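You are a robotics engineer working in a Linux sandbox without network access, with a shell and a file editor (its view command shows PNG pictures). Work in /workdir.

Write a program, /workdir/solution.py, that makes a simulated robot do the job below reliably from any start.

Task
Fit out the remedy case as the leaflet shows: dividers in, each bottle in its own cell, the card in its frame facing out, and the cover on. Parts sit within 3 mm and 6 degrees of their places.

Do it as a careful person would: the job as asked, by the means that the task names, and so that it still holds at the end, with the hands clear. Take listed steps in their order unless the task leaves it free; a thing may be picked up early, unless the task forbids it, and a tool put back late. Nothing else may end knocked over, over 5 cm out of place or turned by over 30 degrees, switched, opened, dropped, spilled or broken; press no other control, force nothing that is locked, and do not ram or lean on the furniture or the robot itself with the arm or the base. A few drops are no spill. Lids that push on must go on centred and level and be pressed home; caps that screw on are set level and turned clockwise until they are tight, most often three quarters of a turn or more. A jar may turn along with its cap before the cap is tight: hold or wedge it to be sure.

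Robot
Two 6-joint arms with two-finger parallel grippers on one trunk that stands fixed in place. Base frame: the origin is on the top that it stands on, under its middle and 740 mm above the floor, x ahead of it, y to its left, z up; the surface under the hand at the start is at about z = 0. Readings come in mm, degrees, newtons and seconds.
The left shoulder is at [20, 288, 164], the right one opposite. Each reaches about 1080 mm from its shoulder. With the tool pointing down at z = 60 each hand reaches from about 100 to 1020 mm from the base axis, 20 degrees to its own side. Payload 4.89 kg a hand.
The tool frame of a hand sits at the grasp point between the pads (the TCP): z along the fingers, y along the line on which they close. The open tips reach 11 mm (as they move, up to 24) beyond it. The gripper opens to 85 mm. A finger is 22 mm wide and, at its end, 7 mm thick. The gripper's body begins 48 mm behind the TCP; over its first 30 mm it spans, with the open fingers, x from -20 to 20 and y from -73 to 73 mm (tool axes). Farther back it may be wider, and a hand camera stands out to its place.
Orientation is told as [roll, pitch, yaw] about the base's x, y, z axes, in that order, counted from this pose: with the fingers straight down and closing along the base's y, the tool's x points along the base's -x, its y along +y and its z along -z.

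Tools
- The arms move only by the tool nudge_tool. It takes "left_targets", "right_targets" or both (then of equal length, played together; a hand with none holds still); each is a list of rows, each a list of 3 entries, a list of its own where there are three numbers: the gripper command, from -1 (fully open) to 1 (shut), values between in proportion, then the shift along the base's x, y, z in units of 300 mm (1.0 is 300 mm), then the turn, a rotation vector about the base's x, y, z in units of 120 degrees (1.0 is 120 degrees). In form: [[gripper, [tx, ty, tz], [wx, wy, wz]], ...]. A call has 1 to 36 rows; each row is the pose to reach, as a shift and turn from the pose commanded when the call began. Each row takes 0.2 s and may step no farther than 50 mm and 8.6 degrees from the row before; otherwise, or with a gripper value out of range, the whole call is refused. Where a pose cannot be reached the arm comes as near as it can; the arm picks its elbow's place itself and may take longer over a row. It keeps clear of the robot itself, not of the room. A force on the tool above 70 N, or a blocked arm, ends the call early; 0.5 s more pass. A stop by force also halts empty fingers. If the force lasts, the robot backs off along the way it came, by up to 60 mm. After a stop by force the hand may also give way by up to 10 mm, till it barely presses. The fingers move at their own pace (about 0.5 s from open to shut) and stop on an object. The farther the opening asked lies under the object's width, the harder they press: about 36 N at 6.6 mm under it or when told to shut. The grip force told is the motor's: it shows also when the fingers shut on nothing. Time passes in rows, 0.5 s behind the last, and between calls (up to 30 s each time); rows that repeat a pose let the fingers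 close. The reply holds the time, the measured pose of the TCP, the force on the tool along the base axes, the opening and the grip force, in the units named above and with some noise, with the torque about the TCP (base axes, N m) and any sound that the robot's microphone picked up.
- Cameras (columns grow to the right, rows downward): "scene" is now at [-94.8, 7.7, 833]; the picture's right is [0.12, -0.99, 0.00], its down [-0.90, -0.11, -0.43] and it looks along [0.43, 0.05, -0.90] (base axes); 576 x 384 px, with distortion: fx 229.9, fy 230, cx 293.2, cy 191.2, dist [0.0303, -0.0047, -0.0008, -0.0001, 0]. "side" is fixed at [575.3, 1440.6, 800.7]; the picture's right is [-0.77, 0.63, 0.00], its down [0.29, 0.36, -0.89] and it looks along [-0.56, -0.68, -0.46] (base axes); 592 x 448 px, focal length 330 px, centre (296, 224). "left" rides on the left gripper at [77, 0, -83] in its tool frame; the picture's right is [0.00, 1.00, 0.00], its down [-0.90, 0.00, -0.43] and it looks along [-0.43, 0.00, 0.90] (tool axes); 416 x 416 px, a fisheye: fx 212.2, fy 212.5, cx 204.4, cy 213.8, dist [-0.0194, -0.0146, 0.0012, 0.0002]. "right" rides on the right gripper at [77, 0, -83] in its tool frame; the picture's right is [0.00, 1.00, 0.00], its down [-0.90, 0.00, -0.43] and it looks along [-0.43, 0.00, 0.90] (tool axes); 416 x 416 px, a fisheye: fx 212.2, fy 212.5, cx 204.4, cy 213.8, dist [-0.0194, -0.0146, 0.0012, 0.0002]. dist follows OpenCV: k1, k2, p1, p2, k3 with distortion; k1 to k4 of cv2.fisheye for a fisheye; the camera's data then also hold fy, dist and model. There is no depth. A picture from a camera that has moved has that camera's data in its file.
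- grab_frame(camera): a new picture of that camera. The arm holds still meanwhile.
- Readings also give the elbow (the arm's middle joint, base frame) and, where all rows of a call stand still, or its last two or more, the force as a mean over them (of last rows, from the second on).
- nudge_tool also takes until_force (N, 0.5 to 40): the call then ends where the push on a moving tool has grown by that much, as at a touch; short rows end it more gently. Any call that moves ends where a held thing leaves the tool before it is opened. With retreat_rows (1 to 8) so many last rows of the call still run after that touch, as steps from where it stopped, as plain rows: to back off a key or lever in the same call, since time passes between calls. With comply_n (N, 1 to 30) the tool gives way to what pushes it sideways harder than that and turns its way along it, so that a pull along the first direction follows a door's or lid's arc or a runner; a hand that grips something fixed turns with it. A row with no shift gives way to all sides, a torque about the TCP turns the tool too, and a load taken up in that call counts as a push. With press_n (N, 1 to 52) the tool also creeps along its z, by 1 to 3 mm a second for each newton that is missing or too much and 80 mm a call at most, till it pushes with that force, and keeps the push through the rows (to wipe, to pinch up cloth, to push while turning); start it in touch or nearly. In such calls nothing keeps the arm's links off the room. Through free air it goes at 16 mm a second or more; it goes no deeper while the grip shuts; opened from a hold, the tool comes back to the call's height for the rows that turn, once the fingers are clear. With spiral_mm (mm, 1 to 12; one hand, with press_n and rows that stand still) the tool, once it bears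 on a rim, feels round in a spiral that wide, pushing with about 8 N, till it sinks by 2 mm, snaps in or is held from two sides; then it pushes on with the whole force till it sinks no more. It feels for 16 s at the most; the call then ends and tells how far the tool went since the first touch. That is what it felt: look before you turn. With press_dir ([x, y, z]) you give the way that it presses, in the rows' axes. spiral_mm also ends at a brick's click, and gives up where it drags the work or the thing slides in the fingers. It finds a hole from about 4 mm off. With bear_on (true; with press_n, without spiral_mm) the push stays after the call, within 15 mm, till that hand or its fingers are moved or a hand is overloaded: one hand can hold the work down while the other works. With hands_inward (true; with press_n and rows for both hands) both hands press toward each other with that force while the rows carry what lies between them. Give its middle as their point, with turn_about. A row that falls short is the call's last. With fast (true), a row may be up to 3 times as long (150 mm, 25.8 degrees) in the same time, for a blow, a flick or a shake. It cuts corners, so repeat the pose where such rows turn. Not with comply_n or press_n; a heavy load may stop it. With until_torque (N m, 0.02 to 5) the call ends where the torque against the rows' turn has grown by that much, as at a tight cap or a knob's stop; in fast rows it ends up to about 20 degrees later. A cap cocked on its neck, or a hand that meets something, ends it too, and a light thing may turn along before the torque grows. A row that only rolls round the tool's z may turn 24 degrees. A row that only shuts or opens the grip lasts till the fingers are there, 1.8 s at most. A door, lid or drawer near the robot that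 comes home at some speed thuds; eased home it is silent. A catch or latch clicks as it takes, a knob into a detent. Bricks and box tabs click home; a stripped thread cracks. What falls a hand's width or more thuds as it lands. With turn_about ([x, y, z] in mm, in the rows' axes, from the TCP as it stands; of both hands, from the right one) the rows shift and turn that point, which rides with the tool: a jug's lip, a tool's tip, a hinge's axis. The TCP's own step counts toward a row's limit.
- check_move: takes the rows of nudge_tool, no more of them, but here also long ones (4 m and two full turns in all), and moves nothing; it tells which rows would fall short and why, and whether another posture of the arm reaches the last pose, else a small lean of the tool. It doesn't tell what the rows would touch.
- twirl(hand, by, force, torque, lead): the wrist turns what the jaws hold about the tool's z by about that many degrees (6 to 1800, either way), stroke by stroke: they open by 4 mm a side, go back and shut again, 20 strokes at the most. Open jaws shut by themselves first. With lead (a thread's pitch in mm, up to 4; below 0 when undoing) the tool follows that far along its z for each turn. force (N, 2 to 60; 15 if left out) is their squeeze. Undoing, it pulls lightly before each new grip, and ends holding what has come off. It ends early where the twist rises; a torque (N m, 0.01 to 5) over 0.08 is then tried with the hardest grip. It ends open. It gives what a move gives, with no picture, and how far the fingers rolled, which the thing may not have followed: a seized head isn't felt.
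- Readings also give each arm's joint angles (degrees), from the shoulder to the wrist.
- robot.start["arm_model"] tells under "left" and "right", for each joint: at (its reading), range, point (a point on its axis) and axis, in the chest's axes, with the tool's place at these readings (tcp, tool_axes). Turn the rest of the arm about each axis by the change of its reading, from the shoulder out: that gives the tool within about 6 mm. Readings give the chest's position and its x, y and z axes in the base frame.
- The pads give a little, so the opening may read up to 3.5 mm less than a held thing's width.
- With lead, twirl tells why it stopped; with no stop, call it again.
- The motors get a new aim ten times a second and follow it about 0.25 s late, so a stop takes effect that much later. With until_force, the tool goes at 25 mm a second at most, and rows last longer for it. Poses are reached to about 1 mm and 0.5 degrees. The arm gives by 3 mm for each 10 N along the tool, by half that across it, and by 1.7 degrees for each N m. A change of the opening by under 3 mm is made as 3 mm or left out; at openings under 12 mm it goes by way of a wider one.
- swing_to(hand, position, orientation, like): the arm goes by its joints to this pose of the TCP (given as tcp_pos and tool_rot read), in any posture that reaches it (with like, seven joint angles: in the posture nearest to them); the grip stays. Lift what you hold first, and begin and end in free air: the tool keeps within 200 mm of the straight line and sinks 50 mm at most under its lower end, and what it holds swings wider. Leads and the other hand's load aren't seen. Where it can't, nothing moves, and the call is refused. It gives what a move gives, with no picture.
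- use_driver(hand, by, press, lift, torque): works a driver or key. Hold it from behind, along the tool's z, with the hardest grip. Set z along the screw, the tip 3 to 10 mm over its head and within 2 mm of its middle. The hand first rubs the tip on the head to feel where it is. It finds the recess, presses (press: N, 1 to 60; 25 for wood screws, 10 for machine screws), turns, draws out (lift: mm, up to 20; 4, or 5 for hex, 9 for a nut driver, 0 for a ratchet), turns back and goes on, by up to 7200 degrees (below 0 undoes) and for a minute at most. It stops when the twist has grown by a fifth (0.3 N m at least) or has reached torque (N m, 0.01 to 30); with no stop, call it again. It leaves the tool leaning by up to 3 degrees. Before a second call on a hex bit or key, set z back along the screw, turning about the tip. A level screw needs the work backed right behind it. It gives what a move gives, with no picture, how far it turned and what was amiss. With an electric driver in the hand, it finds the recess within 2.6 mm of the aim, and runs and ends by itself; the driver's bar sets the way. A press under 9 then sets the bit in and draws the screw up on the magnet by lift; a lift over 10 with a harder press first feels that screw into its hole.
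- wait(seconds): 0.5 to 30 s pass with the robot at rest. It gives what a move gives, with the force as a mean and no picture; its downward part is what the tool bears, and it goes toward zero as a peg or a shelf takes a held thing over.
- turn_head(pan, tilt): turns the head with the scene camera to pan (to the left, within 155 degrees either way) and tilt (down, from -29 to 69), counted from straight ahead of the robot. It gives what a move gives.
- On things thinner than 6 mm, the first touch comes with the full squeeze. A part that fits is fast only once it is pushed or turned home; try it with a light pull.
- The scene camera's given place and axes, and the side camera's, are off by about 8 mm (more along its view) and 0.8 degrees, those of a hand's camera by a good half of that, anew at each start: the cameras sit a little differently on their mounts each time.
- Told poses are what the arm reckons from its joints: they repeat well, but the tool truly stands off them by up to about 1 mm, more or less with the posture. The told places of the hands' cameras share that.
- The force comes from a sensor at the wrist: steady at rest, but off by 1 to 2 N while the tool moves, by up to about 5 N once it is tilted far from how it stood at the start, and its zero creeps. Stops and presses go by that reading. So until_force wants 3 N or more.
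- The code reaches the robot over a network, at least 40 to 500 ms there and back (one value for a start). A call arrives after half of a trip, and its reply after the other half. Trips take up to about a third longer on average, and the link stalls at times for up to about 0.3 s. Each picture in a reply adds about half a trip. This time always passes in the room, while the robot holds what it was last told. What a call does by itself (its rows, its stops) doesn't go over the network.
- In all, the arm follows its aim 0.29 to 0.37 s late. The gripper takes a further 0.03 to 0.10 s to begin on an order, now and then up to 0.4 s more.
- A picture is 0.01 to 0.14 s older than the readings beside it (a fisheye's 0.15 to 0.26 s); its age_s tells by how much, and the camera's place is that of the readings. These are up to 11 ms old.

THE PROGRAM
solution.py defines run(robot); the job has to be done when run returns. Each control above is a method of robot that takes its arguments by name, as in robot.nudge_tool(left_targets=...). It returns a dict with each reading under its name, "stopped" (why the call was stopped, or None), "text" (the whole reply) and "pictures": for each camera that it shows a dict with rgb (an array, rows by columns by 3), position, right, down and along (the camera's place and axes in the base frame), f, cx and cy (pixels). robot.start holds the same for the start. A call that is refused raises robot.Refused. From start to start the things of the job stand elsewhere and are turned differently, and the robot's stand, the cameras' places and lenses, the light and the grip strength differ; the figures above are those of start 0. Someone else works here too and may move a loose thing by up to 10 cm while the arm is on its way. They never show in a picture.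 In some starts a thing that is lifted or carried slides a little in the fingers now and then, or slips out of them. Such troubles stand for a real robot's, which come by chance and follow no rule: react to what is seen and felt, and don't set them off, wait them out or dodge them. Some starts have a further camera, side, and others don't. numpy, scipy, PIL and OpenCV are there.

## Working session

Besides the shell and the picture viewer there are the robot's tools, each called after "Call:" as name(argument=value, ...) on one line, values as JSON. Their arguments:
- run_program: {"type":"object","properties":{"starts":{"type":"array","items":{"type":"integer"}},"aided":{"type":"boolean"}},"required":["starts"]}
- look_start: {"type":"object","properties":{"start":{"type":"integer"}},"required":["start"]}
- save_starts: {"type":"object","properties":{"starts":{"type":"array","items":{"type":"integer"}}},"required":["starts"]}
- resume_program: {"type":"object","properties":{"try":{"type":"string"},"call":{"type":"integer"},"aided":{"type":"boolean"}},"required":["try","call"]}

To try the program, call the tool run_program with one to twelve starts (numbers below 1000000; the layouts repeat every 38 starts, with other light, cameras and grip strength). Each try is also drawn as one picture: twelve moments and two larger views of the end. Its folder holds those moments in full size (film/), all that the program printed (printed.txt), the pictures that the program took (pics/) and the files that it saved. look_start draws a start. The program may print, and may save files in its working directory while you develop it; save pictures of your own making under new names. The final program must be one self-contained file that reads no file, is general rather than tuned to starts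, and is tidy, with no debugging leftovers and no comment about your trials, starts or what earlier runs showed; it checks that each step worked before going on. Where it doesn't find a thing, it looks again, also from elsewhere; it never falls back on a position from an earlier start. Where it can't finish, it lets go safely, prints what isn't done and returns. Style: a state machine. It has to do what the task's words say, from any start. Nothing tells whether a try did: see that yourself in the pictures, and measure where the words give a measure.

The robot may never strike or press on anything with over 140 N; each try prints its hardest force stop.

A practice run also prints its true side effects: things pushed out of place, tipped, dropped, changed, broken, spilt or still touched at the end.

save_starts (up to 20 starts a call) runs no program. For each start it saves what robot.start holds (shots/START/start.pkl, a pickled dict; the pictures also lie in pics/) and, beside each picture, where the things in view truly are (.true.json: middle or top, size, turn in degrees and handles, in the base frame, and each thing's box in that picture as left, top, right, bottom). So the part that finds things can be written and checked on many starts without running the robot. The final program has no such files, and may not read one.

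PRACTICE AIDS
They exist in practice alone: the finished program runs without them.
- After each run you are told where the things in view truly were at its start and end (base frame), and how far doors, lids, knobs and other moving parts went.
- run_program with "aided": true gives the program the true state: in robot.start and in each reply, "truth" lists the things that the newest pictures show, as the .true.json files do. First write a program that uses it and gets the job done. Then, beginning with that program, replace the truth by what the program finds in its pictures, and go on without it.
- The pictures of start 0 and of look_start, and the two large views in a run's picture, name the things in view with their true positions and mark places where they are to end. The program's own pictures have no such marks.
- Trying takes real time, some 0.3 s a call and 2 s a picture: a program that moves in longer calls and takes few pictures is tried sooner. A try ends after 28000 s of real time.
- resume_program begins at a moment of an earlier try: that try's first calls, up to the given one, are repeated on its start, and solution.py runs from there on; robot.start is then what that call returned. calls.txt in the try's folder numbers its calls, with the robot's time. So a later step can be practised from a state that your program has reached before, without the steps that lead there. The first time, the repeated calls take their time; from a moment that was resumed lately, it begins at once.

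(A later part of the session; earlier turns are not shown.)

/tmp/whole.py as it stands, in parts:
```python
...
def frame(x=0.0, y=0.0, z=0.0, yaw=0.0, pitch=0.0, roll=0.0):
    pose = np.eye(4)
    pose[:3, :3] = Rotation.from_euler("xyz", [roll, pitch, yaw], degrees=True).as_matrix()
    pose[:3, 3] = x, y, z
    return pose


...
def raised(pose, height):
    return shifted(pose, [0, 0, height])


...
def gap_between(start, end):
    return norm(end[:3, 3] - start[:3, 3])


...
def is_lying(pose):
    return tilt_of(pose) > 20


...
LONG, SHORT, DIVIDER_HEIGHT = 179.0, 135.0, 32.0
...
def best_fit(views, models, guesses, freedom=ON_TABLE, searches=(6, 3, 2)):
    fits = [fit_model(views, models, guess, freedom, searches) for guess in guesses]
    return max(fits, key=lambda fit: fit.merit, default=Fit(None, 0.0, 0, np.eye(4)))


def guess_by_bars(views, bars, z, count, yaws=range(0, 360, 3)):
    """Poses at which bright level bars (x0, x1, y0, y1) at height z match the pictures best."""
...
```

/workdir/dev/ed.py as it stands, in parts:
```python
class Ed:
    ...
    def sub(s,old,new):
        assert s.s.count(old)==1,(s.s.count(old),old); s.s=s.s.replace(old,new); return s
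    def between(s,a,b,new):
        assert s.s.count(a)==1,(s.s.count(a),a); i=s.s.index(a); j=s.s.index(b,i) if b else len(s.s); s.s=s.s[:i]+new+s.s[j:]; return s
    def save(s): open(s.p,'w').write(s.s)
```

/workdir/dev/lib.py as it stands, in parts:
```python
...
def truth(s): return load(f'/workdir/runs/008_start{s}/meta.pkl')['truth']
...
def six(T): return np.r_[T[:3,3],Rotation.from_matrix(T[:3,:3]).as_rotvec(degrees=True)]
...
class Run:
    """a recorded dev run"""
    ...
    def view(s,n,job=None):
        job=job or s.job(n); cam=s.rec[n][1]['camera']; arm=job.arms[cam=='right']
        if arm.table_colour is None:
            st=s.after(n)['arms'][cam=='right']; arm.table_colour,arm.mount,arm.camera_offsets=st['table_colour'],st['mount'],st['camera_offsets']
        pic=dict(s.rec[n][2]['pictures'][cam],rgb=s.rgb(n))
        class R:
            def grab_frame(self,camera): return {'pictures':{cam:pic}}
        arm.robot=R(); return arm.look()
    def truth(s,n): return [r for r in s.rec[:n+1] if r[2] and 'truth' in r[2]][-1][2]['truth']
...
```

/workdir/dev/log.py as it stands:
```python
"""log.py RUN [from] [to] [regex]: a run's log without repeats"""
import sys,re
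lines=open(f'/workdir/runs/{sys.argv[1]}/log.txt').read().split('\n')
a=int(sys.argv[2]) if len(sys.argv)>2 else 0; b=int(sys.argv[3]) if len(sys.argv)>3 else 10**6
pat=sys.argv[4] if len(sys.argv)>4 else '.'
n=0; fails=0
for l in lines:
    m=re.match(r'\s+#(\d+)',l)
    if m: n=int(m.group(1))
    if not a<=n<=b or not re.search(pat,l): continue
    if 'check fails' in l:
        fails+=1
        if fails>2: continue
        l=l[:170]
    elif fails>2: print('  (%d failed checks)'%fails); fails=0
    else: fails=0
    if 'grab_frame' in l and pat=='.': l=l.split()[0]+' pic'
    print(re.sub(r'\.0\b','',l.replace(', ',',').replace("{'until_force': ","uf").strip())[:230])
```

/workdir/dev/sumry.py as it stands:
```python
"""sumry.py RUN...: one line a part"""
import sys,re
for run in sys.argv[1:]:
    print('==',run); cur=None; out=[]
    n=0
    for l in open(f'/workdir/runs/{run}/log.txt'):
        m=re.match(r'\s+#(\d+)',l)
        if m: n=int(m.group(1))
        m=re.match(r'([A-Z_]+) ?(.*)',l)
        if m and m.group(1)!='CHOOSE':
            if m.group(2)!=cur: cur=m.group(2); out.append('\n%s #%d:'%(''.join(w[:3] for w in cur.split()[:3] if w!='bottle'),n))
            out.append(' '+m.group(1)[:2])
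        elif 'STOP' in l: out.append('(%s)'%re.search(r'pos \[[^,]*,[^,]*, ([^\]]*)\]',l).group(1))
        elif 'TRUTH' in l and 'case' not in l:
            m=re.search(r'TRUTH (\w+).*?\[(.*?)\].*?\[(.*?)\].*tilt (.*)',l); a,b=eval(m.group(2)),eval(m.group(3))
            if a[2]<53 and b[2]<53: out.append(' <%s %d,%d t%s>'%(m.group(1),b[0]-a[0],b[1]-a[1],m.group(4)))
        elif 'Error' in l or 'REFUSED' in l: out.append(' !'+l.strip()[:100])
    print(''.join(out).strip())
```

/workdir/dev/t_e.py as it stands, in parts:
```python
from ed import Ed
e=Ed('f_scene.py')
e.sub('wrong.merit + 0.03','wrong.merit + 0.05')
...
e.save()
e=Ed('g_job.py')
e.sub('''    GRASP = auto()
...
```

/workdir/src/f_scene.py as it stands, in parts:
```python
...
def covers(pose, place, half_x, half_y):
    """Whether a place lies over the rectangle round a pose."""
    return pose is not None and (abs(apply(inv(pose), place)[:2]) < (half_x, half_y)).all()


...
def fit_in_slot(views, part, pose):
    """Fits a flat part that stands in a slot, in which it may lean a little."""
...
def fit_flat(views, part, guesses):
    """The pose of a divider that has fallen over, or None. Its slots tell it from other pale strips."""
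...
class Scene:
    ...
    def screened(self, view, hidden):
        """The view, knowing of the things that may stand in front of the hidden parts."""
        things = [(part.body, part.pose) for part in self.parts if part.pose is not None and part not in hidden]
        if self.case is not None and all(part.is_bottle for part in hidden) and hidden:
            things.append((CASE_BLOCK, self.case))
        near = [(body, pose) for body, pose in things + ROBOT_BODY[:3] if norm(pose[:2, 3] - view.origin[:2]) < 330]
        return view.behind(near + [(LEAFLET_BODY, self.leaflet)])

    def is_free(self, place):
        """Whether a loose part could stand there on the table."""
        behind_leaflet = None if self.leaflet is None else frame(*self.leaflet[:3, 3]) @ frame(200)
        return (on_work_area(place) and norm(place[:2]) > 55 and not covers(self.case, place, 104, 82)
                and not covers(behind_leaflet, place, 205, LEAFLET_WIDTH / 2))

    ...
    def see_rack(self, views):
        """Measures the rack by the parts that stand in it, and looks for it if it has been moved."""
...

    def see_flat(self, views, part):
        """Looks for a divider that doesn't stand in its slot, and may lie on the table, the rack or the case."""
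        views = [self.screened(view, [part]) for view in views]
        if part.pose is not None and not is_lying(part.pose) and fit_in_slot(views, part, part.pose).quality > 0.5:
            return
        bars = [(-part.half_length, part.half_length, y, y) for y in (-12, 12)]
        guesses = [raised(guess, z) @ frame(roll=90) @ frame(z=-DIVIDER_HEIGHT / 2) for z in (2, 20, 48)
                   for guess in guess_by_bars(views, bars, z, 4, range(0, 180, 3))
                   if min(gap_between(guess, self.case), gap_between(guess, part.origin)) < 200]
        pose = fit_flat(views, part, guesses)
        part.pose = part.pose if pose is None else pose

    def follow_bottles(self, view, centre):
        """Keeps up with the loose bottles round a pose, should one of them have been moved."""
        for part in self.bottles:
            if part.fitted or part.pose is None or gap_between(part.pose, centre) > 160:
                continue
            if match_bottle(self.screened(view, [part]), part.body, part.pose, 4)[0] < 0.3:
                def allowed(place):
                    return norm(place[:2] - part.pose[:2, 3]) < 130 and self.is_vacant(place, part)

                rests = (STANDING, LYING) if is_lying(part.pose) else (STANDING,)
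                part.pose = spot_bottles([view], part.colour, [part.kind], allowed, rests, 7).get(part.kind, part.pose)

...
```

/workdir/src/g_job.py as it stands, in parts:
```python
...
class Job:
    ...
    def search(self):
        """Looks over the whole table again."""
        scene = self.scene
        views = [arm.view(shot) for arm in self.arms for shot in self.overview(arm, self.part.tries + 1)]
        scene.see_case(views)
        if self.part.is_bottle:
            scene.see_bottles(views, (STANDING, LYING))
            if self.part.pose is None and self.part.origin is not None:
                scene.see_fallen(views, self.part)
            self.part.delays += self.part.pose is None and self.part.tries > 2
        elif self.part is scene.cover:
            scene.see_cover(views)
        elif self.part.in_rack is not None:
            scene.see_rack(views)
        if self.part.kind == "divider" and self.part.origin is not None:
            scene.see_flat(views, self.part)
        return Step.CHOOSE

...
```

```bash
cd /workdir; python3 dev/sumry.py 043_start11{2,3,4,5,6,7,8,9}; grep -h DROPPED runs/043_start11*/log.txt
```

```text
== 043_start112
#0: SU
londiv1 #48: AP GR CA(111.2) RE SE AP GR CA IN(82.9) CA IN(82.9)(42.8) RE CH
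== 043_start113
#0: SU
londiv1 #48: AP GR CA IN(85.4)(45.3) RE CH
londiv2 #77: AP GR CA IN(85.4)(45.1) RE CH
shodiv1 #106: AP GR CA RE CH(90.3) AP GR CA IN(86.0)(45.6) RE CH
== 043_start114
#0: SU
londiv1 #48: AP GR CA RE CH(85.1) AP GR CA IN(85.7)(45.5) RE CH
== 043_start115
#0: SU
londiv1 #48: AP GR CA RE SE AP AP SE AP SE AP AP SE
== 043_start116
#0: SU
londiv1 #48: AP GR CA IN(85.3)(45.1) RE CH
londiv2 #77: AP GR CA RE CH(85.1) AP GR CA IN(85.9)(46.2) RE CH
== 043_start117
#0: SU
londiv1 #56: AP GR CA IN(85.5)(45.5) RE CH
londiv2 #85: AP GR CA RE SE AP GR HA CA IN(82.9)(43.0) RE CH
== 043_start118
#0: SU
londiv1 #48: AP GR CA IN(85.4)(45.4) RE CH
londiv2 #77: AP GR CA IN(85.5)(45.6) RE CH
shodiv1 #106: AP GR CA RE CH(90.2) AP GR CA IN(87.0)(46.8) RE CH
== 043_start119
#0: SU
londiv1 #48: AP GR CA RE SE AP SE AP SE AP SE AP SE AP SE
     DROPPED {'name': 'short divider 1', 'share': 1.0, 'done': True} [('short ', [-0.0, 6.0, 45.0], 10)]
     DROPPED {'name': 'long divider 1', 'share': 1.0, 'done': True} [('long d', [7.0, 21.0, 40.0], 11)]
     DROPPED {'name': 'long divider 1', 'share': 0.55, 'done': True} [('long d', [-121.0, 72.0, 2.0], 90), ('short ', [-231.0, 44.0, 22.0], 7)]
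     DROPPED {'name': 'long divider 2', 'share': 1.0, 'done': True} [('long d', [3.0, -22.0, 40.0], 11)]
     DROPPED {'name': 'long divider 2', 'share': 0.3, 'done': True} [('long d', [-163.0, -128.0, 13.0], 93)]
     DROPPED {'name': 'short divider 1', 'share': 1.0, 'done': True} [('short ', [-0.0, 6.0, 45.0], 10)]
     DROPPED {'name': 'long divider 1', 'share': 0.3, 'done': True} []
```

```bash
cd /workdir; python3 dev/log.py 043_start115 68 140 | grep -v '^fit \(fit_in\|nlarg\|see_case\)' | cut -c1-170 | head -90; ls -la --time-style=full-iso runs/043_start114/p00{03,24,46}.png runs/043_start114/p* | head -5
```

```text
#68 145s l rows 7  pos [329.8,279.7,330] rot [0.1,10.1,0] F [0.7,0.6,-0.6] T [-0.08,0.12,-0.02] w 16.7
#69 pic
#71 148s l rows 7  pos [470.4,279.7,300.1] rot [-0.1,0.1,-0.1] F [0.5,1.3,0.4] T [-0.18,0.08,-0.01] w 16.7
#72 pic
#74 152s l rows 9  pos [470.2,59.6,299.9] rot [-0.1,0.1,-0.1] F [1.3,1.8,-1.1] T [-0.25,0.22,-0.01] w 16.7
#75 pic
#77 154s l rows 7  pos [329.8,60,330.2] rot [0.1,9.8,-0.1] F [1.6,1.2,-0.5] T [-0.15,0.24,0.01] w 16.7
#78 pic
#80 159s l rows 13  pos [450,286.1,599.8] rot [0.2,0,0] F [1.1,0.3,0] T [-0.04,0.16,-0.01] w 16.7
#82 162s r rows 11  pos [330.3,-330.1,329.7] rot [0.2,9.9,0.1] F [0.4,-0.2,-0.5] T [0.02,0.06,0] w 85.3
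#83 pic
#85 165s r rows 7  pos [469.9,-329.7,300] rot [-0.1,0.1,0.1] F [-0.8,-0.2,-0.5] T [0.02,-0.11,0.01] w 85.3
#86 pic
#88 168s r rows 8  pos [469.8,-129.9,300.3] rot [-0.1,0,0.1] F [-0.4,-0.9,-0.1] T [0.14,-0.08,0] w 85.3
#89 pic
#91 171s r rows 7  pos [330.2,-129.8,329.7] rot [0.1,9.9,0.1] F [0.7,0,-0.8] T [0.01,0.12,0] w 85.3
#92 pic
fit see_rack q 0.62 n 2223 at [338.8,423.2,0,0,0,-103.3] moved [0.7,-0.3,0,0,0,0.3]
fit fit_flat q 0.81 n 625 at [329.8,307,4.4,93.3,0,161.6] moved [1.5,2.4,-0.8,3.3,-0.4,-0]
fit fit_flat q 0.81 n 620 at [329.8,307,4.5,93.5,0,161.6] moved [0,0.1,-0,0.2,-0,-0]
fit fit_flat q 0.72 n 636 at [340.2,337.2,2.4,86.3,0.2,-18.4] moved [0.4,-0.1,0,-0.4,0,-0.2]
fit fit_flat q 0.82 n 623 at [329.8,307,4.5,93.5,0,161.6] moved [2.3,-15.5,1.6,3.5,-0.4,-0]
fit fit_flat q 0.81 n 619 at [329.8,307,4.5,93.6,0,161.6] moved [0,0,0,0.1,-0,-0]
fit fit_flat q 0.72 n 637 at [340.2,337.2,2.4,86.2,0.2,-18.4] moved [0.4,-0.1,0,-0.3,0,-0.2]
fit fit_flat q 0.39 n 601 at [363.2,385.8,26.2,95.5,-12.9,75] moved [-2.6,6.2,3.1,5.5,0,12.9]
fit fit_flat q 0.36 n 617 at [363.2,385.4,26.9,95.7,-13.7,75] moved [-0.2,0.8,-0,0.1,0.1,0.8]
fit fit_flat q 0.40 n 627 at [393.6,378,23.4,83.9,13.8,-104.9] moved [0.3,0.2,0.5,-0.6,0.2,-0.9]
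fit fit_flat q 0.53 n 560 at [169.7,199,50.1,96.4,-0.3,90.6] moved [-1,2.1,-0.7,6.4,0.6,0.3]
fit fit_flat q 0.53 n 585 at [169.7,199,49.7,96.4,-0.7,90.5] moved [0,-0.4,-0,-0,-0.1,0.4]
fit fit_flat q 0.48 n 548 at [201.1,198.8,47.1,83.4,0.1,-89.4] moved [0.6,0.6,0.6,-0.2,-0,0.2]
fit fit_flat q 0.47 n 534 at [171.2,243.7,35.9,68.8,-0.9,90.3] moved [-9.7,-12.1,-1.2,-21.2,3.3,0.9]
fit fit_flat q 0.47 n 533 at [171.3,243.7,35.5,68.1,-0.7,90.4] moved [-0,-0.5,-0.1,-0.7,0.1,-0.1]
fit fit_flat q 0.45 n 522 at [200.7,247.2,46.4,112.1,0.7,-89.6] moved [-3.5,-0.9,0.7,0.9,0.2,0.1]
fit fit_flat q 0.60 n 782 at [300.7,200.3,44.8,89.2,-0.5,90.6] moved [1.3,-3.2,-2.2,-0.8,-2.4,0.5]
fit fit_flat q 0.60 n 786 at [300.7,200.3,44.8,89.1,-0.5,90.5] moved [0,-0,0,-0.1,-0,-0]
fit fit_flat q 0.57 n 791 at [332.5,200.7,45.1,91,0.4,-89.5] moved [-0,-0.1,0.2,0.2,-0,0.1]
cpu 40.6
CHOOSE
APPROACH long divider 1
#94 210s l rows 36  pos [-57.5,814.1,599.4] rot [-0.2,0,125.8] F [0.9,0.8,0.4] T [-0.11,0.14,0] w 16.7
#95 214s l rows 13  pos [-281.5,650,599.4] rot [0.1,-0.2,165.1] F [1.4,0.7,-0.2] T [-0.09,0.21,-0.01] w 16.7
#97 218s r rows 16  pos [261.6,348.1,159.7] rot [-3.7,-0.1,-18.3] F [-0.1,-0.6,-0.1] T [0.09,-0.03,0.02] w 85.3
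#98 220s r rows 3  pos [261.8,348.1,159.7] rot [-3.7,-0.1,-18.3] F [-0.1,-0.5,-0.2] T [0.08,-0.03,0.02] w 49.3
#99 pic
#101 222s r rows 5  pos [244.7,295.8,163.6] rot [-3.7,-0.1,-18.3] F [0.2,0.8,-0.9] T [-0.12,0.04,0] w 49.3
#102 pic
fit fit_flat q 0.95 n 252 at [332.7,306.7,0.4,88.3,0.5,161.2] moved [-2.8,-4.1,0.9,-5.3,-0.4,-0.5]
fit fit_flat q 0.95 n 252 at [332.7,306.7,0.3,88.1,0.5,161.2] moved [-0,-0.1,0,-0.1,0,-0]
fit fit_flat q 0.80 n 263 at [343.1,337.1,0.9,91.7,-0.6,-18.8] moved [0.1,-0.5,-0.1,0,0,0.1]
CHOOSE
APPROACH long divider 1
SEARCH long divider 1
#104 230s r rows 26  pos [449.9,-286.4,600.5] rot [0,-0.1,-0.1] F [0.5,0.1,-0.4] T [-0.01,0.07,0] w 49.3
#106 237s l rows 33  pos [329.4,379.7,329.8] rot [0.2,9.9,0.2] F [0.4,1.3,-0.4] T [-0.17,0.09,0.02] w 16.7
#107 pic
#109 240s l rows 7  pos [470.3,379.8,300.1] rot [0.1,0.2,0.2] F [0.5,0.9,-0.3] T [-0.12,0.08,0] w 16.7
#110 pic
#112 244s l rows 9  pos [469.6,159.8,300.2] rot [0.1,0.2,0.2] F [1.3,1.4,0] T [-0.18,0.2,0] w 16.7
#113 pic
#115 247s l rows 7  pos [330.1,160.1,330] rot [-0.1,10,-0.1] F [0.9,0.8,0.5] T [-0.11,0.11,0.01] w 16.7
#116 pic
#118 251s l rows 12  pos [450.1,286,600.1] rot [-0.1,0.2,-0.2] F [0.7,0.9,-0.3] T [-0.11,0.09,0] w 16.7
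#120 254s r rows 11  pos [330,-229.8,330.1] rot [0.2,10.1,-0.1] F [0.9,-0.3,-0.2] T [0.04,0.12,0] w 49.3
#121 pic
#123 257s r rows 7  pos [470.8,-230.3,300] rot [-0.1,0.3,-0.1] F [-0.5,0.1,-0.5] T [-0.03,-0.09,0.01] w 49.3
#124 pic
#126 261s r rows 9  pos [470.3,-29.8,299.8] rot [0,-0.1,-0.1] F [0.1,-0.2,-0.7] T [0.04,0,0.01] w 49.3
#127 pic
#129 264s r rows 7  pos [329.6,-30.5,330.1] rot [0.1,9.9,-0.1] F [0.8,-0.2,-0.6] T [0.03,0.13,0] w 49.3
#130 pic
fit see_rack q 0.61 n 2736 at [339.4,423.8,0,0,0,-103.3] moved [-0.7,0.4,0,0,0,0]
fit fit_flat q 0.80 n 785 at [330,307.2,3.5,91.4,0.1,161.6] moved [1.1,1.5,-0.1,1.4,-0.4,-0.1]
fit fit_flat q 0.80 n 788 at [330,307.2,3.5,91.5,0.1,161.6] moved [-0,0,-0,0.1,-0,-0]
fit fit_flat q 0.70 n 779 at [340.2,337.5,2.4,87.3,0,-18.4] moved [0.1,-0.3,0,-1.3,0,-0.1]
fit fit_flat q 0.44 n 784 at [243.1,336.2,1.9,91.6,1.6,161.6] moved [21.2,-0.1,5.3,1.8,-6.4,-1.6]
fit fit_flat q 0.44 n 782 at [242.8,336.4,3,92.6,1.1,161.5] moved [0.3,1.1,0,1,-0,0.5]
fit fit_flat q 0.46 n 782 at [252.4,366.8,1.7,88.6,-1.3,-18.4] moved [-0.8,0.7,0.1,0.2,0,-0.3]
fit fit_flat q 0.47 n 584 at [166.9,194,37.6,88.8,26.7,95.8] moved [-0.7,17.6,4.4,-3.8,5.1,-26.9]
fit fit_flat q 0.54 n 543 at [167.5,193.5,39.6,89.3,29.5,96.5] moved [-1.4,1.5,0.5,0.1,0.7,-2.8]
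fit fit_flat q 0.51 n 522 at [199.3,198,39.5,89.9,-29.7,-83.3] moved [0.3,1.4,-0.6,-0.8,0.9,3]
fit fit_flat q 0.80 n 791 at [330,307.2,3.6,91.6,0.1,161.6] moved [0.3,-16.4,-2.5,1.6,-0.4,-0.1]
fit fit_flat q 0.80 n 790 at [330,307.2,3.6,91.6,0.1,161.6] moved [-0,-0,0,-0,-0,-0]
fit fit_flat q 0.70 n 777 at [340.3,337.5,2.2,86.4,0,-18.4] moved [0.2,-0.5,0,-1.9,0,-0.1]
fit fit_flat q 0.69 n 629 at [184.5,199.9,21.3,31.9,-1,90.2] moved [-12.1,1.3,20.1,-58,3.2,1]
fit fit_flat q 0.68 n 614 at [184.6,199.8,21.4,31.8,-1.1,90.2] moved [-0.1,-0,0.1,-0.2,-0.1,0.1]
fit fit_flat q 0.69 n 642 at [201.2,199.5,48.9,151.7,0.6,-89.6] moved [-0,0.4,-0.3,3.6,0.4,-0]
fit fit_flat q 0.49 n 644 at [170,199.1,53.3,98.1,-0.9,90.3] moved [-0.6,5.3,-0.1,8.1,0.3,0.9]
fit fit_flat q 0.50 n 640 at [170.9,198.8,52.1,98.8,-0.8,90.4] moved [-0.3,-1,1.1,0.8,0.1,-0.1]
fit fit_flat q 0.58 n 622 at [200.7,199.9,49,82.6,1.7,-90.1] moved [-0.6,0.1,1,0.7,-0.2,-0.9]
fit fit_flat q 0.41 n 653 at [171.2,243.2,38.8,73.8,0.1,90.5] moved [-10,-9.2,-0.9,-16.2,3.5,-0.1]
-rw-r--r-- 1 agent agent 273193 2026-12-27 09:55:17.936887647 +0000 runs/043_start114/p0005.png
-rw-r--r-- 1 agent agent 263966 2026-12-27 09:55:23.376887403 +0000 runs/043_start114/p0008.png
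-rw-r--r-- 1 agent agent 272076 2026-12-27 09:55:31.468887040 +0000 runs/043_start114/p0011.png
-rw-r--r-- 1 agent agent 276846 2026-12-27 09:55:37.740886758 +0000 runs/043_start114/p0014.png
-rw-r--r-- 1 agent agent 265040 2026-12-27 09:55:50.220886198 +0000 runs/043_start114/p0019.pngls: cannot access 'runs/043_start114/p0003.png': No such file or directory
ls: cannot access 'runs/043_start114/p0024.png': No such file or directory
ls: cannot access 'runs/043_start114/p0046.png': No such file or directory
```

View /workdir/runs/043_start115/film.png

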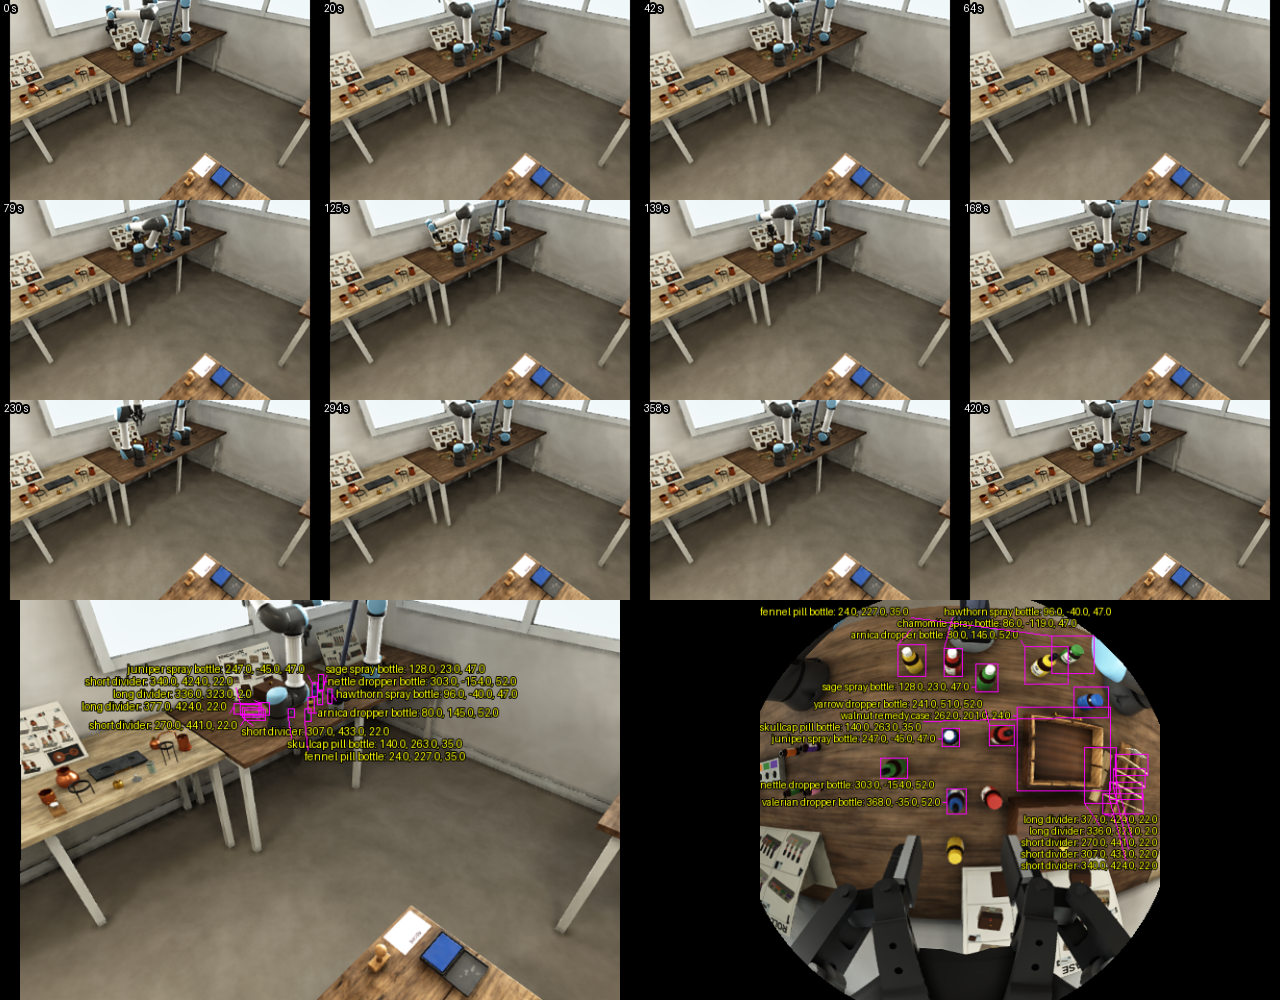

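```bash
cd /workdir; for r in 038_start100 038_start107 043_start114 043_start118 043_start119; do echo $r; ls -l --time-style=+%H:%M:%S runs/$r/p0*.png | awk '{print $6, $7}' | sed 's/runs.*\///' | sed -n '1p;8p;14p;20p;$p' | tr '\n' ' '; echo; done; for r in runs/039_*; do ls -l --time-style=+%H:%M:%S $r/solution.py $r/film.png | awk '{printf "%s ", $6}'; echo; done; for r in runs/043_*; do ls -l --time-style=+%H:%M:%S $r/solution.py $r/rec.pkl $r/film.png | awk '{printf "%s ", $6}'; echo; done; uptime
```

```text
038_start100
07:42:41 p0005.png 07:43:31 p0028.png 07:45:22 p0048.png 07:54:05 p0081.png 08:21:53 p0575.png 
038_start107
07:42:36 p0005.png 07:43:23 p0028.png 07:44:48 p0048.png 07:53:52 p0081.png 08:09:30 p0319.png 
043_start114
09:55:17 p0005.png 09:56:10 p0028.png 09:57:47 p0048.png 10:03:02 p0078.png 10:05:12 p0095.png 
043_start118
09:56:13 p0005.png 09:57:03 p0028.png 09:58:40 p0048.png 10:05:40 p0081.png 10:12:17 p0153.png 
043_start119
09:55:27 p0005.png 09:56:30 p0028.png 09:58:19 p0048.png 10:04:29 p0075.png 10:22:54 p0282.png 
00:00:00 08:35:53 
00:00:00 08:36:19 
00:00:00 08:35:53 
00:00:00 08:36:55 
00:00:00 08:36:23 
00:00:00 08:36:54 
00:00:00 08:36:54 
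00:00:00 08:35:49 
00:00:00 08:36:22 
00:00:00 08:35:53 
00:00:00 08:36:50 
00:00:00 08:36:23 
00:00:00 10:11:29 09:55:58 
00:00:00 10:13:50 09:55:55 
00:00:00 10:05:27 09:55:03 
00:00:00 10:15:05 09:55:08 
00:00:00 10:09:56 09:55:50 
00:00:00 10:13:29 09:55:09 
00:00:00 10:12:38 09:55:57 
00:00:00 10:23:30 09:55:07 
 10:25:12 up 20:35,  0 users,  load average: 0.23, 0.38, 0.83
```

```bash
cd /workdir; python3 dev/log.py 043_start119 56 135 | grep -v '^fit \(nlarg\|see_case\)' | grep -v ' pic$' | cut -c1-150 | head -70
```

```text
held long divider [3.5,0,-22.4] tilt 0
fit see_hold q 0.60 n 131 at [509.3,248.7,6,0.2,0,-110.3] moved [-0.8,0.4,0,0,0,-0.1]
CARRY long divider 1
#57 136s l rows 10  pos [511.2,254.6,167.8] rot [-0.3,24.1,69.7] F [-0.3,0.5,-0.1] T [-0.05,-0.07,0.02] w 4
#59 143s l rows 27  pos [200,52.9,168.2] rot [0.1,24,-103.9] F [0.9,-0.2,-0.5] T [0.06,0.15,0.08] w 4
#60 148s l rows 18  pos [435.3,162.6,167.7] rot [-0.1,23.8,19.1] F [-1.6,0,0] T [-0.02,-0.23,0.01] w 4
#61 150s l rows 3  pos [435.2,162.8,167.7] rot [-0.1,23.8,19.1] F [-1.8,0.1,0] T [-0.02,-0.24,0.01] w 20  heard=thud
#62 151s l rows 2  pos [435.5,162.5,197.9] rot [-0.1,23.8,19.1] F [-1.6,0.7,-0.5] T [-0.1,-0.17,0.01] w 20
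#63 153s l rows 3  pos [435.6,162.5,197.8] rot [-0.1,23.8,19.1] F [-1.7,0.4,-0.7] T [-0.09,-0.18,0] w 0
DROPPED {'name': 'long divider 1','share': 0.3,'done': True} []
RECOVER long divider 1
#65 156s l rows 3  pos [435.6,162.5,197.8] rot [-0.1,23.8,19.1] F [-1.8,0.8,-0.8] T [-0.13,-0.18,0.02] w 16.8
#66 157s l rows 2  pos [435.6,162.5,197.8] rot [-0.1,23.8,19.1] F [-1.6,0.7,-0.4] T [-0.12,-0.18,0.01] w 16.8
CHOOSE
SEARCH long divider 1
#68 160s l rows 9  pos [329.7,280,329.5] rot [-0.1,10.1,-0.1] F [-0.6,0.1,-0.5] T [-0.02,-0.07,0] w 16.8
#71 164s l rows 7  pos [470,280.2,299.9] rot [0.1,0,-0.1] F [-0.5,0.1,0] T [-0.03,-0.08,0.01] w 16.8
#74 168s l rows 9  pos [469.9,59.5,300.3] rot [0.1,0,-0.1] F [0.4,0.3,0.3] T [-0.05,0.05,0] w 16.8
#77 172s l rows 7  pos [330.1,59.9,330] rot [0,9.9,-0.1] F [-0.3,-0.2,-0.5] T [0.04,-0.04,-0.01] w 16.8
#80 176s l rows 13  pos [449.2,285.7,600.2] rot [-0.2,-0.1,0] F [0.4,0.1,-0.5] T [-0.03,0.05,-0.01] w 16.8
#82 180s r rows 11  pos [329.7,-330,330.1] rot [-0.2,10,0.1] F [-0.5,-0.3,-0.3] T [0.05,-0.05,-0.02] w 85.2
#85 184s r rows 7  pos [469.9,-330.3,299.8] rot [0,0.2,0.1] F [-0.3,0,-0.1] T [-0.02,-0.05,0.01] w 85.2
#88 188s r rows 9  pos [469.9,-129.7,299.9] rot [0,-0.3,0] F [0.4,-0.5,-0.3] T [0.08,0.05,0] w 85.2
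#91 191s r rows 7  pos [330,-130.2,330.1] rot [0.1,9.9,0] F [0.4,-0.2,-0.7] T [0.01,0.09,-0.01] w 85.2
fit see_rack q 0.75 n 3129 at [441.5,271.8,0,0,0,-110.1] moved [1.2,0.2,0,0,0,0.1]
fit fit_in_slot q 0.27 n 727 at [510.8,244.9,6,7.3,0,-110.7] moved [1.4,2.3,0,7.3,0,-0.5]
fit fit_in_slot q 0.29 n 726 at [517.1,244.1,6,17,0,-110.2] moved [-0,8.5,0,17,0,-0]
fit fit_in_slot q 0.26 n 753 at [511.9,245.2,5.5,3.8,-0,-111.3] moved [0.8,3.3,0,11.8,0.1,-1.2]
fit fit_in_slot q 0.28 n 688 at [518.1,245.2,7.3,20,0,-110.3] moved [-1.4,9.2,0,12,0,-0.2]
fit fit_in_slot q 0.83 n 786 at [475.9,258.8,6,1.6,-0,-110.1] moved [0.4,0.8,0,1.6,-0,0]
fit fit_in_slot q 0.85 n 614 at [441.7,271.6,6,0.5,-0,-110.1] moved [0.1,0.3,0,0.5,-0,0]
fit fit_in_slot q 0.81 n 618 at [407.5,284.4,6,-0.5,0,-110.1] moved [-0.2,-0.2,0,-0.5,0,0.1]
fit fit_in_slot q 0.86 n 591 at [374.1,296.8,6,-0,-0,-110.2] moved [-0.3,0.1,0,-0,-0,-0.1]
fit fit_in_slot q 0.71 n 236 at [339.4,308.4,6,-0.8,0,-110] moved [0.7,-0.4,0,-0.8,0,0.1]
fit fit_in_slot q 0.69 n 247 at [332.8,311,6,-10.5,-0,-110.2] moved [0.5,-7.5,0,-10.5,-0,-0.1]
fit fit_in_slot q 0.71 n 246 at [332.6,310.5,7.1,-10.5,-0,-110.4] moved [1,-7.6,-0,-2.5,-0,-0.2]
fit fit_in_slot q 0.71 n 235 at [339.7,308.4,6,-0.4,-0,-110] moved [0.6,-0.2,0,-8.4,0,0.2]
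fit fit_in_slot q 0.27 n 725 at [510.8,244.9,6,7.3,0,-110.6] moved [1.4,2.3,0,7.3,0,-0.5]
fit fit_in_slot q 0.29 n 714 at [517.1,244,6,17,-0,-110.1] moved [0,8.6,0,17,-0,0]
fit fit_in_slot q 0.26 n 755 at [511.9,245.2,5.5,3.9,-0,-111.3] moved [0.8,3.3,-0,11.9,0.1,-1.2]
fit fit_in_slot q 0.28 n 689 at [518,244.9,7.3,20.1,0,-110.3] moved [-1.1,9.2,0,12.1,0,-0.2]
fit fit_in_slot q 0.83 n 786 at [475.9,258.8,6,1.6,-0,-110.1] moved [0.4,0.8,0,1.6,-0,0.1]
fit fit_in_slot q 0.85 n 614 at [441.7,271.6,6,0.5,-0,-110.1] moved [0.1,0.3,0,0.5,-0,0]
fit fit_in_slot q 0.81 n 618 at [407.5,284.4,6,-0.5,0,-110.1] moved [-0.2,-0.2,0,-0.5,0,0.1]
fit fit_in_slot q 0.86 n 591 at [374.1,296.8,6,-0,-0,-110.2] moved [-0.3,0.1,0,-0,-0,-0.1]
fit fit_in_slot q 0.72 n 236 at [339.4,308.4,6,-0.8,0,-110] moved [0.7,-0.4,0,-0.8,0,0.1]
fit fit_in_slot q 0.68 n 247 at [332.7,311,6,-10.5,-0,-110.2] moved [0.6,-7.6,0,-10.5,-0,-0.1]
fit fit_in_slot q 0.71 n 246 at [332.6,310.5,7.1,-10.5,-0,-110.4] moved [1,-7.6,0,-2.5,-0,-0.2]
fit fit_in_slot q 0.71 n 235 at [339.7,308.4,6,-0.4,-0,-110] moved [0.6,-0.2,-0,-8.4,0,0.2]
fit fit_in_slot q 0.60 n 729 at [453.8,198.2,6,1.7,0,-110.1] moved [-0.3,0.9,0,1.7,0,-0.1]
fit fit_in_slot q 0.60 n 732 at [454.3,198.3,6,2.6,0,-110.1] moved [-0.6,1.3,0,2.6,0,-0.1]
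fit fit_in_slot q 0.60 n 749 at [453.9,198.2,5.9,1.8,-0,-110.1] moved [-0.3,0.9,0,9.8,0,-0.1]
fit fit_in_slot q 0.61 n 738 at [454.2,197.7,6.2,2.7,0,-110.1] moved [0.1,1.4,-0,-5.3,-0,-0.1]
fit fit_in_slot q 0.48 n 939 at [417.6,207.9,6,-0.9,0,-110] moved [3.1,-0.4,0,-0.9,0,0.1]
fit fit_in_slot q 0.47 n 939 at [417.7,207.8,6,-0.9,0,-109.9] moved [3.1,-0.4,0,-0.9,0,0.2]
fit fit_in_slot q 0.47 n 935 at [417.9,209.4,6.1,-1.5,0,-109.9] moved [1.6,-0.7,-0,6.5,-0,0.1]
fit fit_in_slot q 0.48 n 933 at [417.9,207.7,6,-0.3,-0,-110] moved [3.1,-0.1,0,-8.3,0,0.1]
fit fit_in_slot q 0.50 n 681 at [385.3,222.1,6,-0,0,-109.6] moved [0.8,0.3,0,-0,0,0.5]
fit fit_in_slot q 0.49 n 692 at [384.1,220.1,6,-0.7,0,-109.7] moved [3,-0.1,0,-0.7,0,0.4]
fit fit_in_slot q 0.51 n 696 at [384.8,222.3,6,-1.1,0,-109.6] moved [0.7,-0.2,0,6.9,-0,0.5]
fit fit_in_slot q 0.51 n 680 at [385.2,220.9,6.1,0.6,-0,-109.6] moved [2,0.6,-0,-7.4,0,0.4]
fit fit_in_slot q 0.51 n 671 at [348.7,230.3,6,-1.9,0,-110] moved [5.7,-0.9,0,-1.9,0,0.1]
fit fit_in_slot q 0.49 n 657 at [348.3,230.4,6,-2.7,0,-109.8] moved [5.7,-1.3,0,-2.7,0,0.3]
fit fit_in_slot q 0.48 n 669 at [347.8,230.1,6.2,-3.4,0,-109.8] moved [6.2,-1.7,0,4.6,-0,0.3]
fit fit_in_slot q 0.52 n 650 at [349.4,229.4,6,-0.1,-0,-110] moved [6.3,0.1,0,-8.1,0,0.1]
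fit fit_in_slot q 0.33 n 657 at [319.1,248.5,6,4.3,-0,-108.9] moved [-1.3,1.1,0,4.3,-0,1.2]
fit fit_in_slot q 0.31 n 655 at [318.8,247.7,6,4.3,-0,-108.8] moved [-0.4,1,0,4.3,-0,1.3]
fit fit_in_slot q 0.33 n 640 at [319.2,249.7,5.9,1.3,0.1,-108.3] moved [-2.4,0.7,-0,9.3,-0.1,1.8]
fit fit_in_slot q 0.28 n 656 at [317.7,244.9,6.1,5.4,-0.1,-109.4] moved [2.6,1,0,-2.6,0,0.6]
fit fit_in_slot q 0.23 n 253 at [283.2,261.1,6,1.4,0,-110.8] moved [-0.8,-1,0,1.4,0,-0.8]
```

```bash
cd /workdir; cp -r src /tmp/src_C; cat dev/ed.py; cat > dev/e71.py <<'EOF'
from ed import Ed
Ed('f_scene.py').between('    def see_flat(self, views, part):', '    def follow_bottles(', '''    def see_dropped(self, views, part):
        """Looks for a divider that isn't in its slot: flat on the table, the rack or the case, or else on its edge."""
        views = [self.screened(view, [part]) for view in views]
        if part.pose is not None and not is_lying(part.pose) and fit_in_slot(views, part, part.pose).quality > 0.5:
            return

        def guesses(lines, z):
            bars = [(-part.half_length, part.half_length, y, y) for y in lines]
            return [guess for guess in guess_by_bars(views, bars, z, 4, range(0, 180, 3))
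                    if min(gap_between(guess, self.case), gap_between(guess, part.origin)) < 200]

        pose = fit_flat(views, part, [raised(guess, z) @ frame(roll=90) @ frame(z=-DIVIDER_HEIGHT / 2)
                                      for z in (2, 20, 48) for guess in guesses((-12, 12), z)])
        if pose is not None:
            part.pose = pose
            return
        fit = best_fit(views, part.looks, [guess for guess in guesses((0,), DIVIDER_HEIGHT)
                                           if self.is_free(guess[:3, 3]) and not covers(self.rack, guess[:3, 3], 50, 120)])
        if fit.merit > 0.6:
            part.pose, part.in_rack = fit.pose, None

''').save()
Ed('g_job.py').sub('scene.see_flat(', 'scene.see_dropped(').save()
EOF
cd dev; python3 e71.py; grep -n "def follow_bottles" -B3 ../src/f_scene.py; cat > t88.py <<'EOF'
from lib import *
r=Run('043_start119')
ns=[n for n in range(67,93) if r.rec[n][0]=='grab_frame']
print(ns)
job=r.job(ns[-1]); views=[r.view(n) for n in ns]; sc=job.scene; part=job.part
t=time.time(); sc.see_rack(views); print(time.time()-t)
f0=whole.fit_model
def fm(*a,**k):
    f=f0(*a,**k); print('  fit %.2f %d'%(f.quality,f.count),six(f.pose)); return f
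whole.fit_model=fm
t=time.time(); sc.see_dropped(views,part); print(time.time()-t, six(part.pose), part.in_rack)
print([t for t in r.truth(ns[-1]) if 'long' in t['name']])
EOF
python3 t88.py
```

```text
class Ed:
    def __init__(s,name): s.p='/workdir/src/'+name; s.s=open(s.p).read()
    def sub(s,old,new):
        assert s.s.count(old)==1,(s.s.count(old),old); s.s=s.s.replace(old,new); return s
    def between(s,a,b,new):
        assert s.s.count(a)==1,(s.s.count(a),a); i=s.s.index(a); j=s.s.index(b,i) if b else len(s.s); s.s=s.s[:i]+new+s.s[j:]; return s
    def save(s): open(s.p,'w').write(s.s)
190-        if fit.merit > 0.6:
191-            part.pose, part.in_rack = fit.pose, None
192-
193:    def follow_bottles(self, view, centre):
[69, 72, 75, 78, 83, 86, 89, 92]
32.25848436355591
  fit 0.26 730 [ 510.93  244.57    6.      5.17   -7.39 -110.39]
  fit 0.29 727 [ 517.06  244.06    6.     11.3   -16.17 -109.23]
  fit 0.27 758 [ 511.85  245.14    5.54    2.5    -3.75 -111.31]
  fit 0.27 678 [ 518.25  244.96    7.31   13.8   -19.72 -108.98]
  fit 0.54 570 [133.52  90.43  53.1   86.1   66.72  53.41]
  fit 0.55 566 [133.48  90.36  53.21  86.82  67.02  53.24]
  fit 0.49 548 [162.71  82.64  45.48  53.88 -68.05 -87.16]
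  fit 0.44 666 [472.62 256.32  38.24  60.44  42.66  60.29]
  fit 0.43 675 [472.7  256.24  38.18  59.73  42.16  60.48]
  fit 0.45 657 [ 501.46  247.93   48.83   69.86 -100.57  -70.36]
  fit 0.79 940 [428.62 159.26   0.     0.     0.    18.99]
11.143731117248535 [428.62 159.26   0.     0.     0.    18.99] None
[{'name': 'long divider', 'centre': [475.0, 261.0, 22.0], 'size': [179.0, 4.0, 32.0], 'yaw': -110.0, 'tilt': 0, 'foot_top_z': [6.0, 38.0]}, {'name': 'long divider', 'centre': [429.0, 160.0, 16.0], 'size': [179.0, 4.0, 32.0], 'yaw': -161.0, 'tilt': 0, 'foot_top_z': [0.0, 32.0]}]
```

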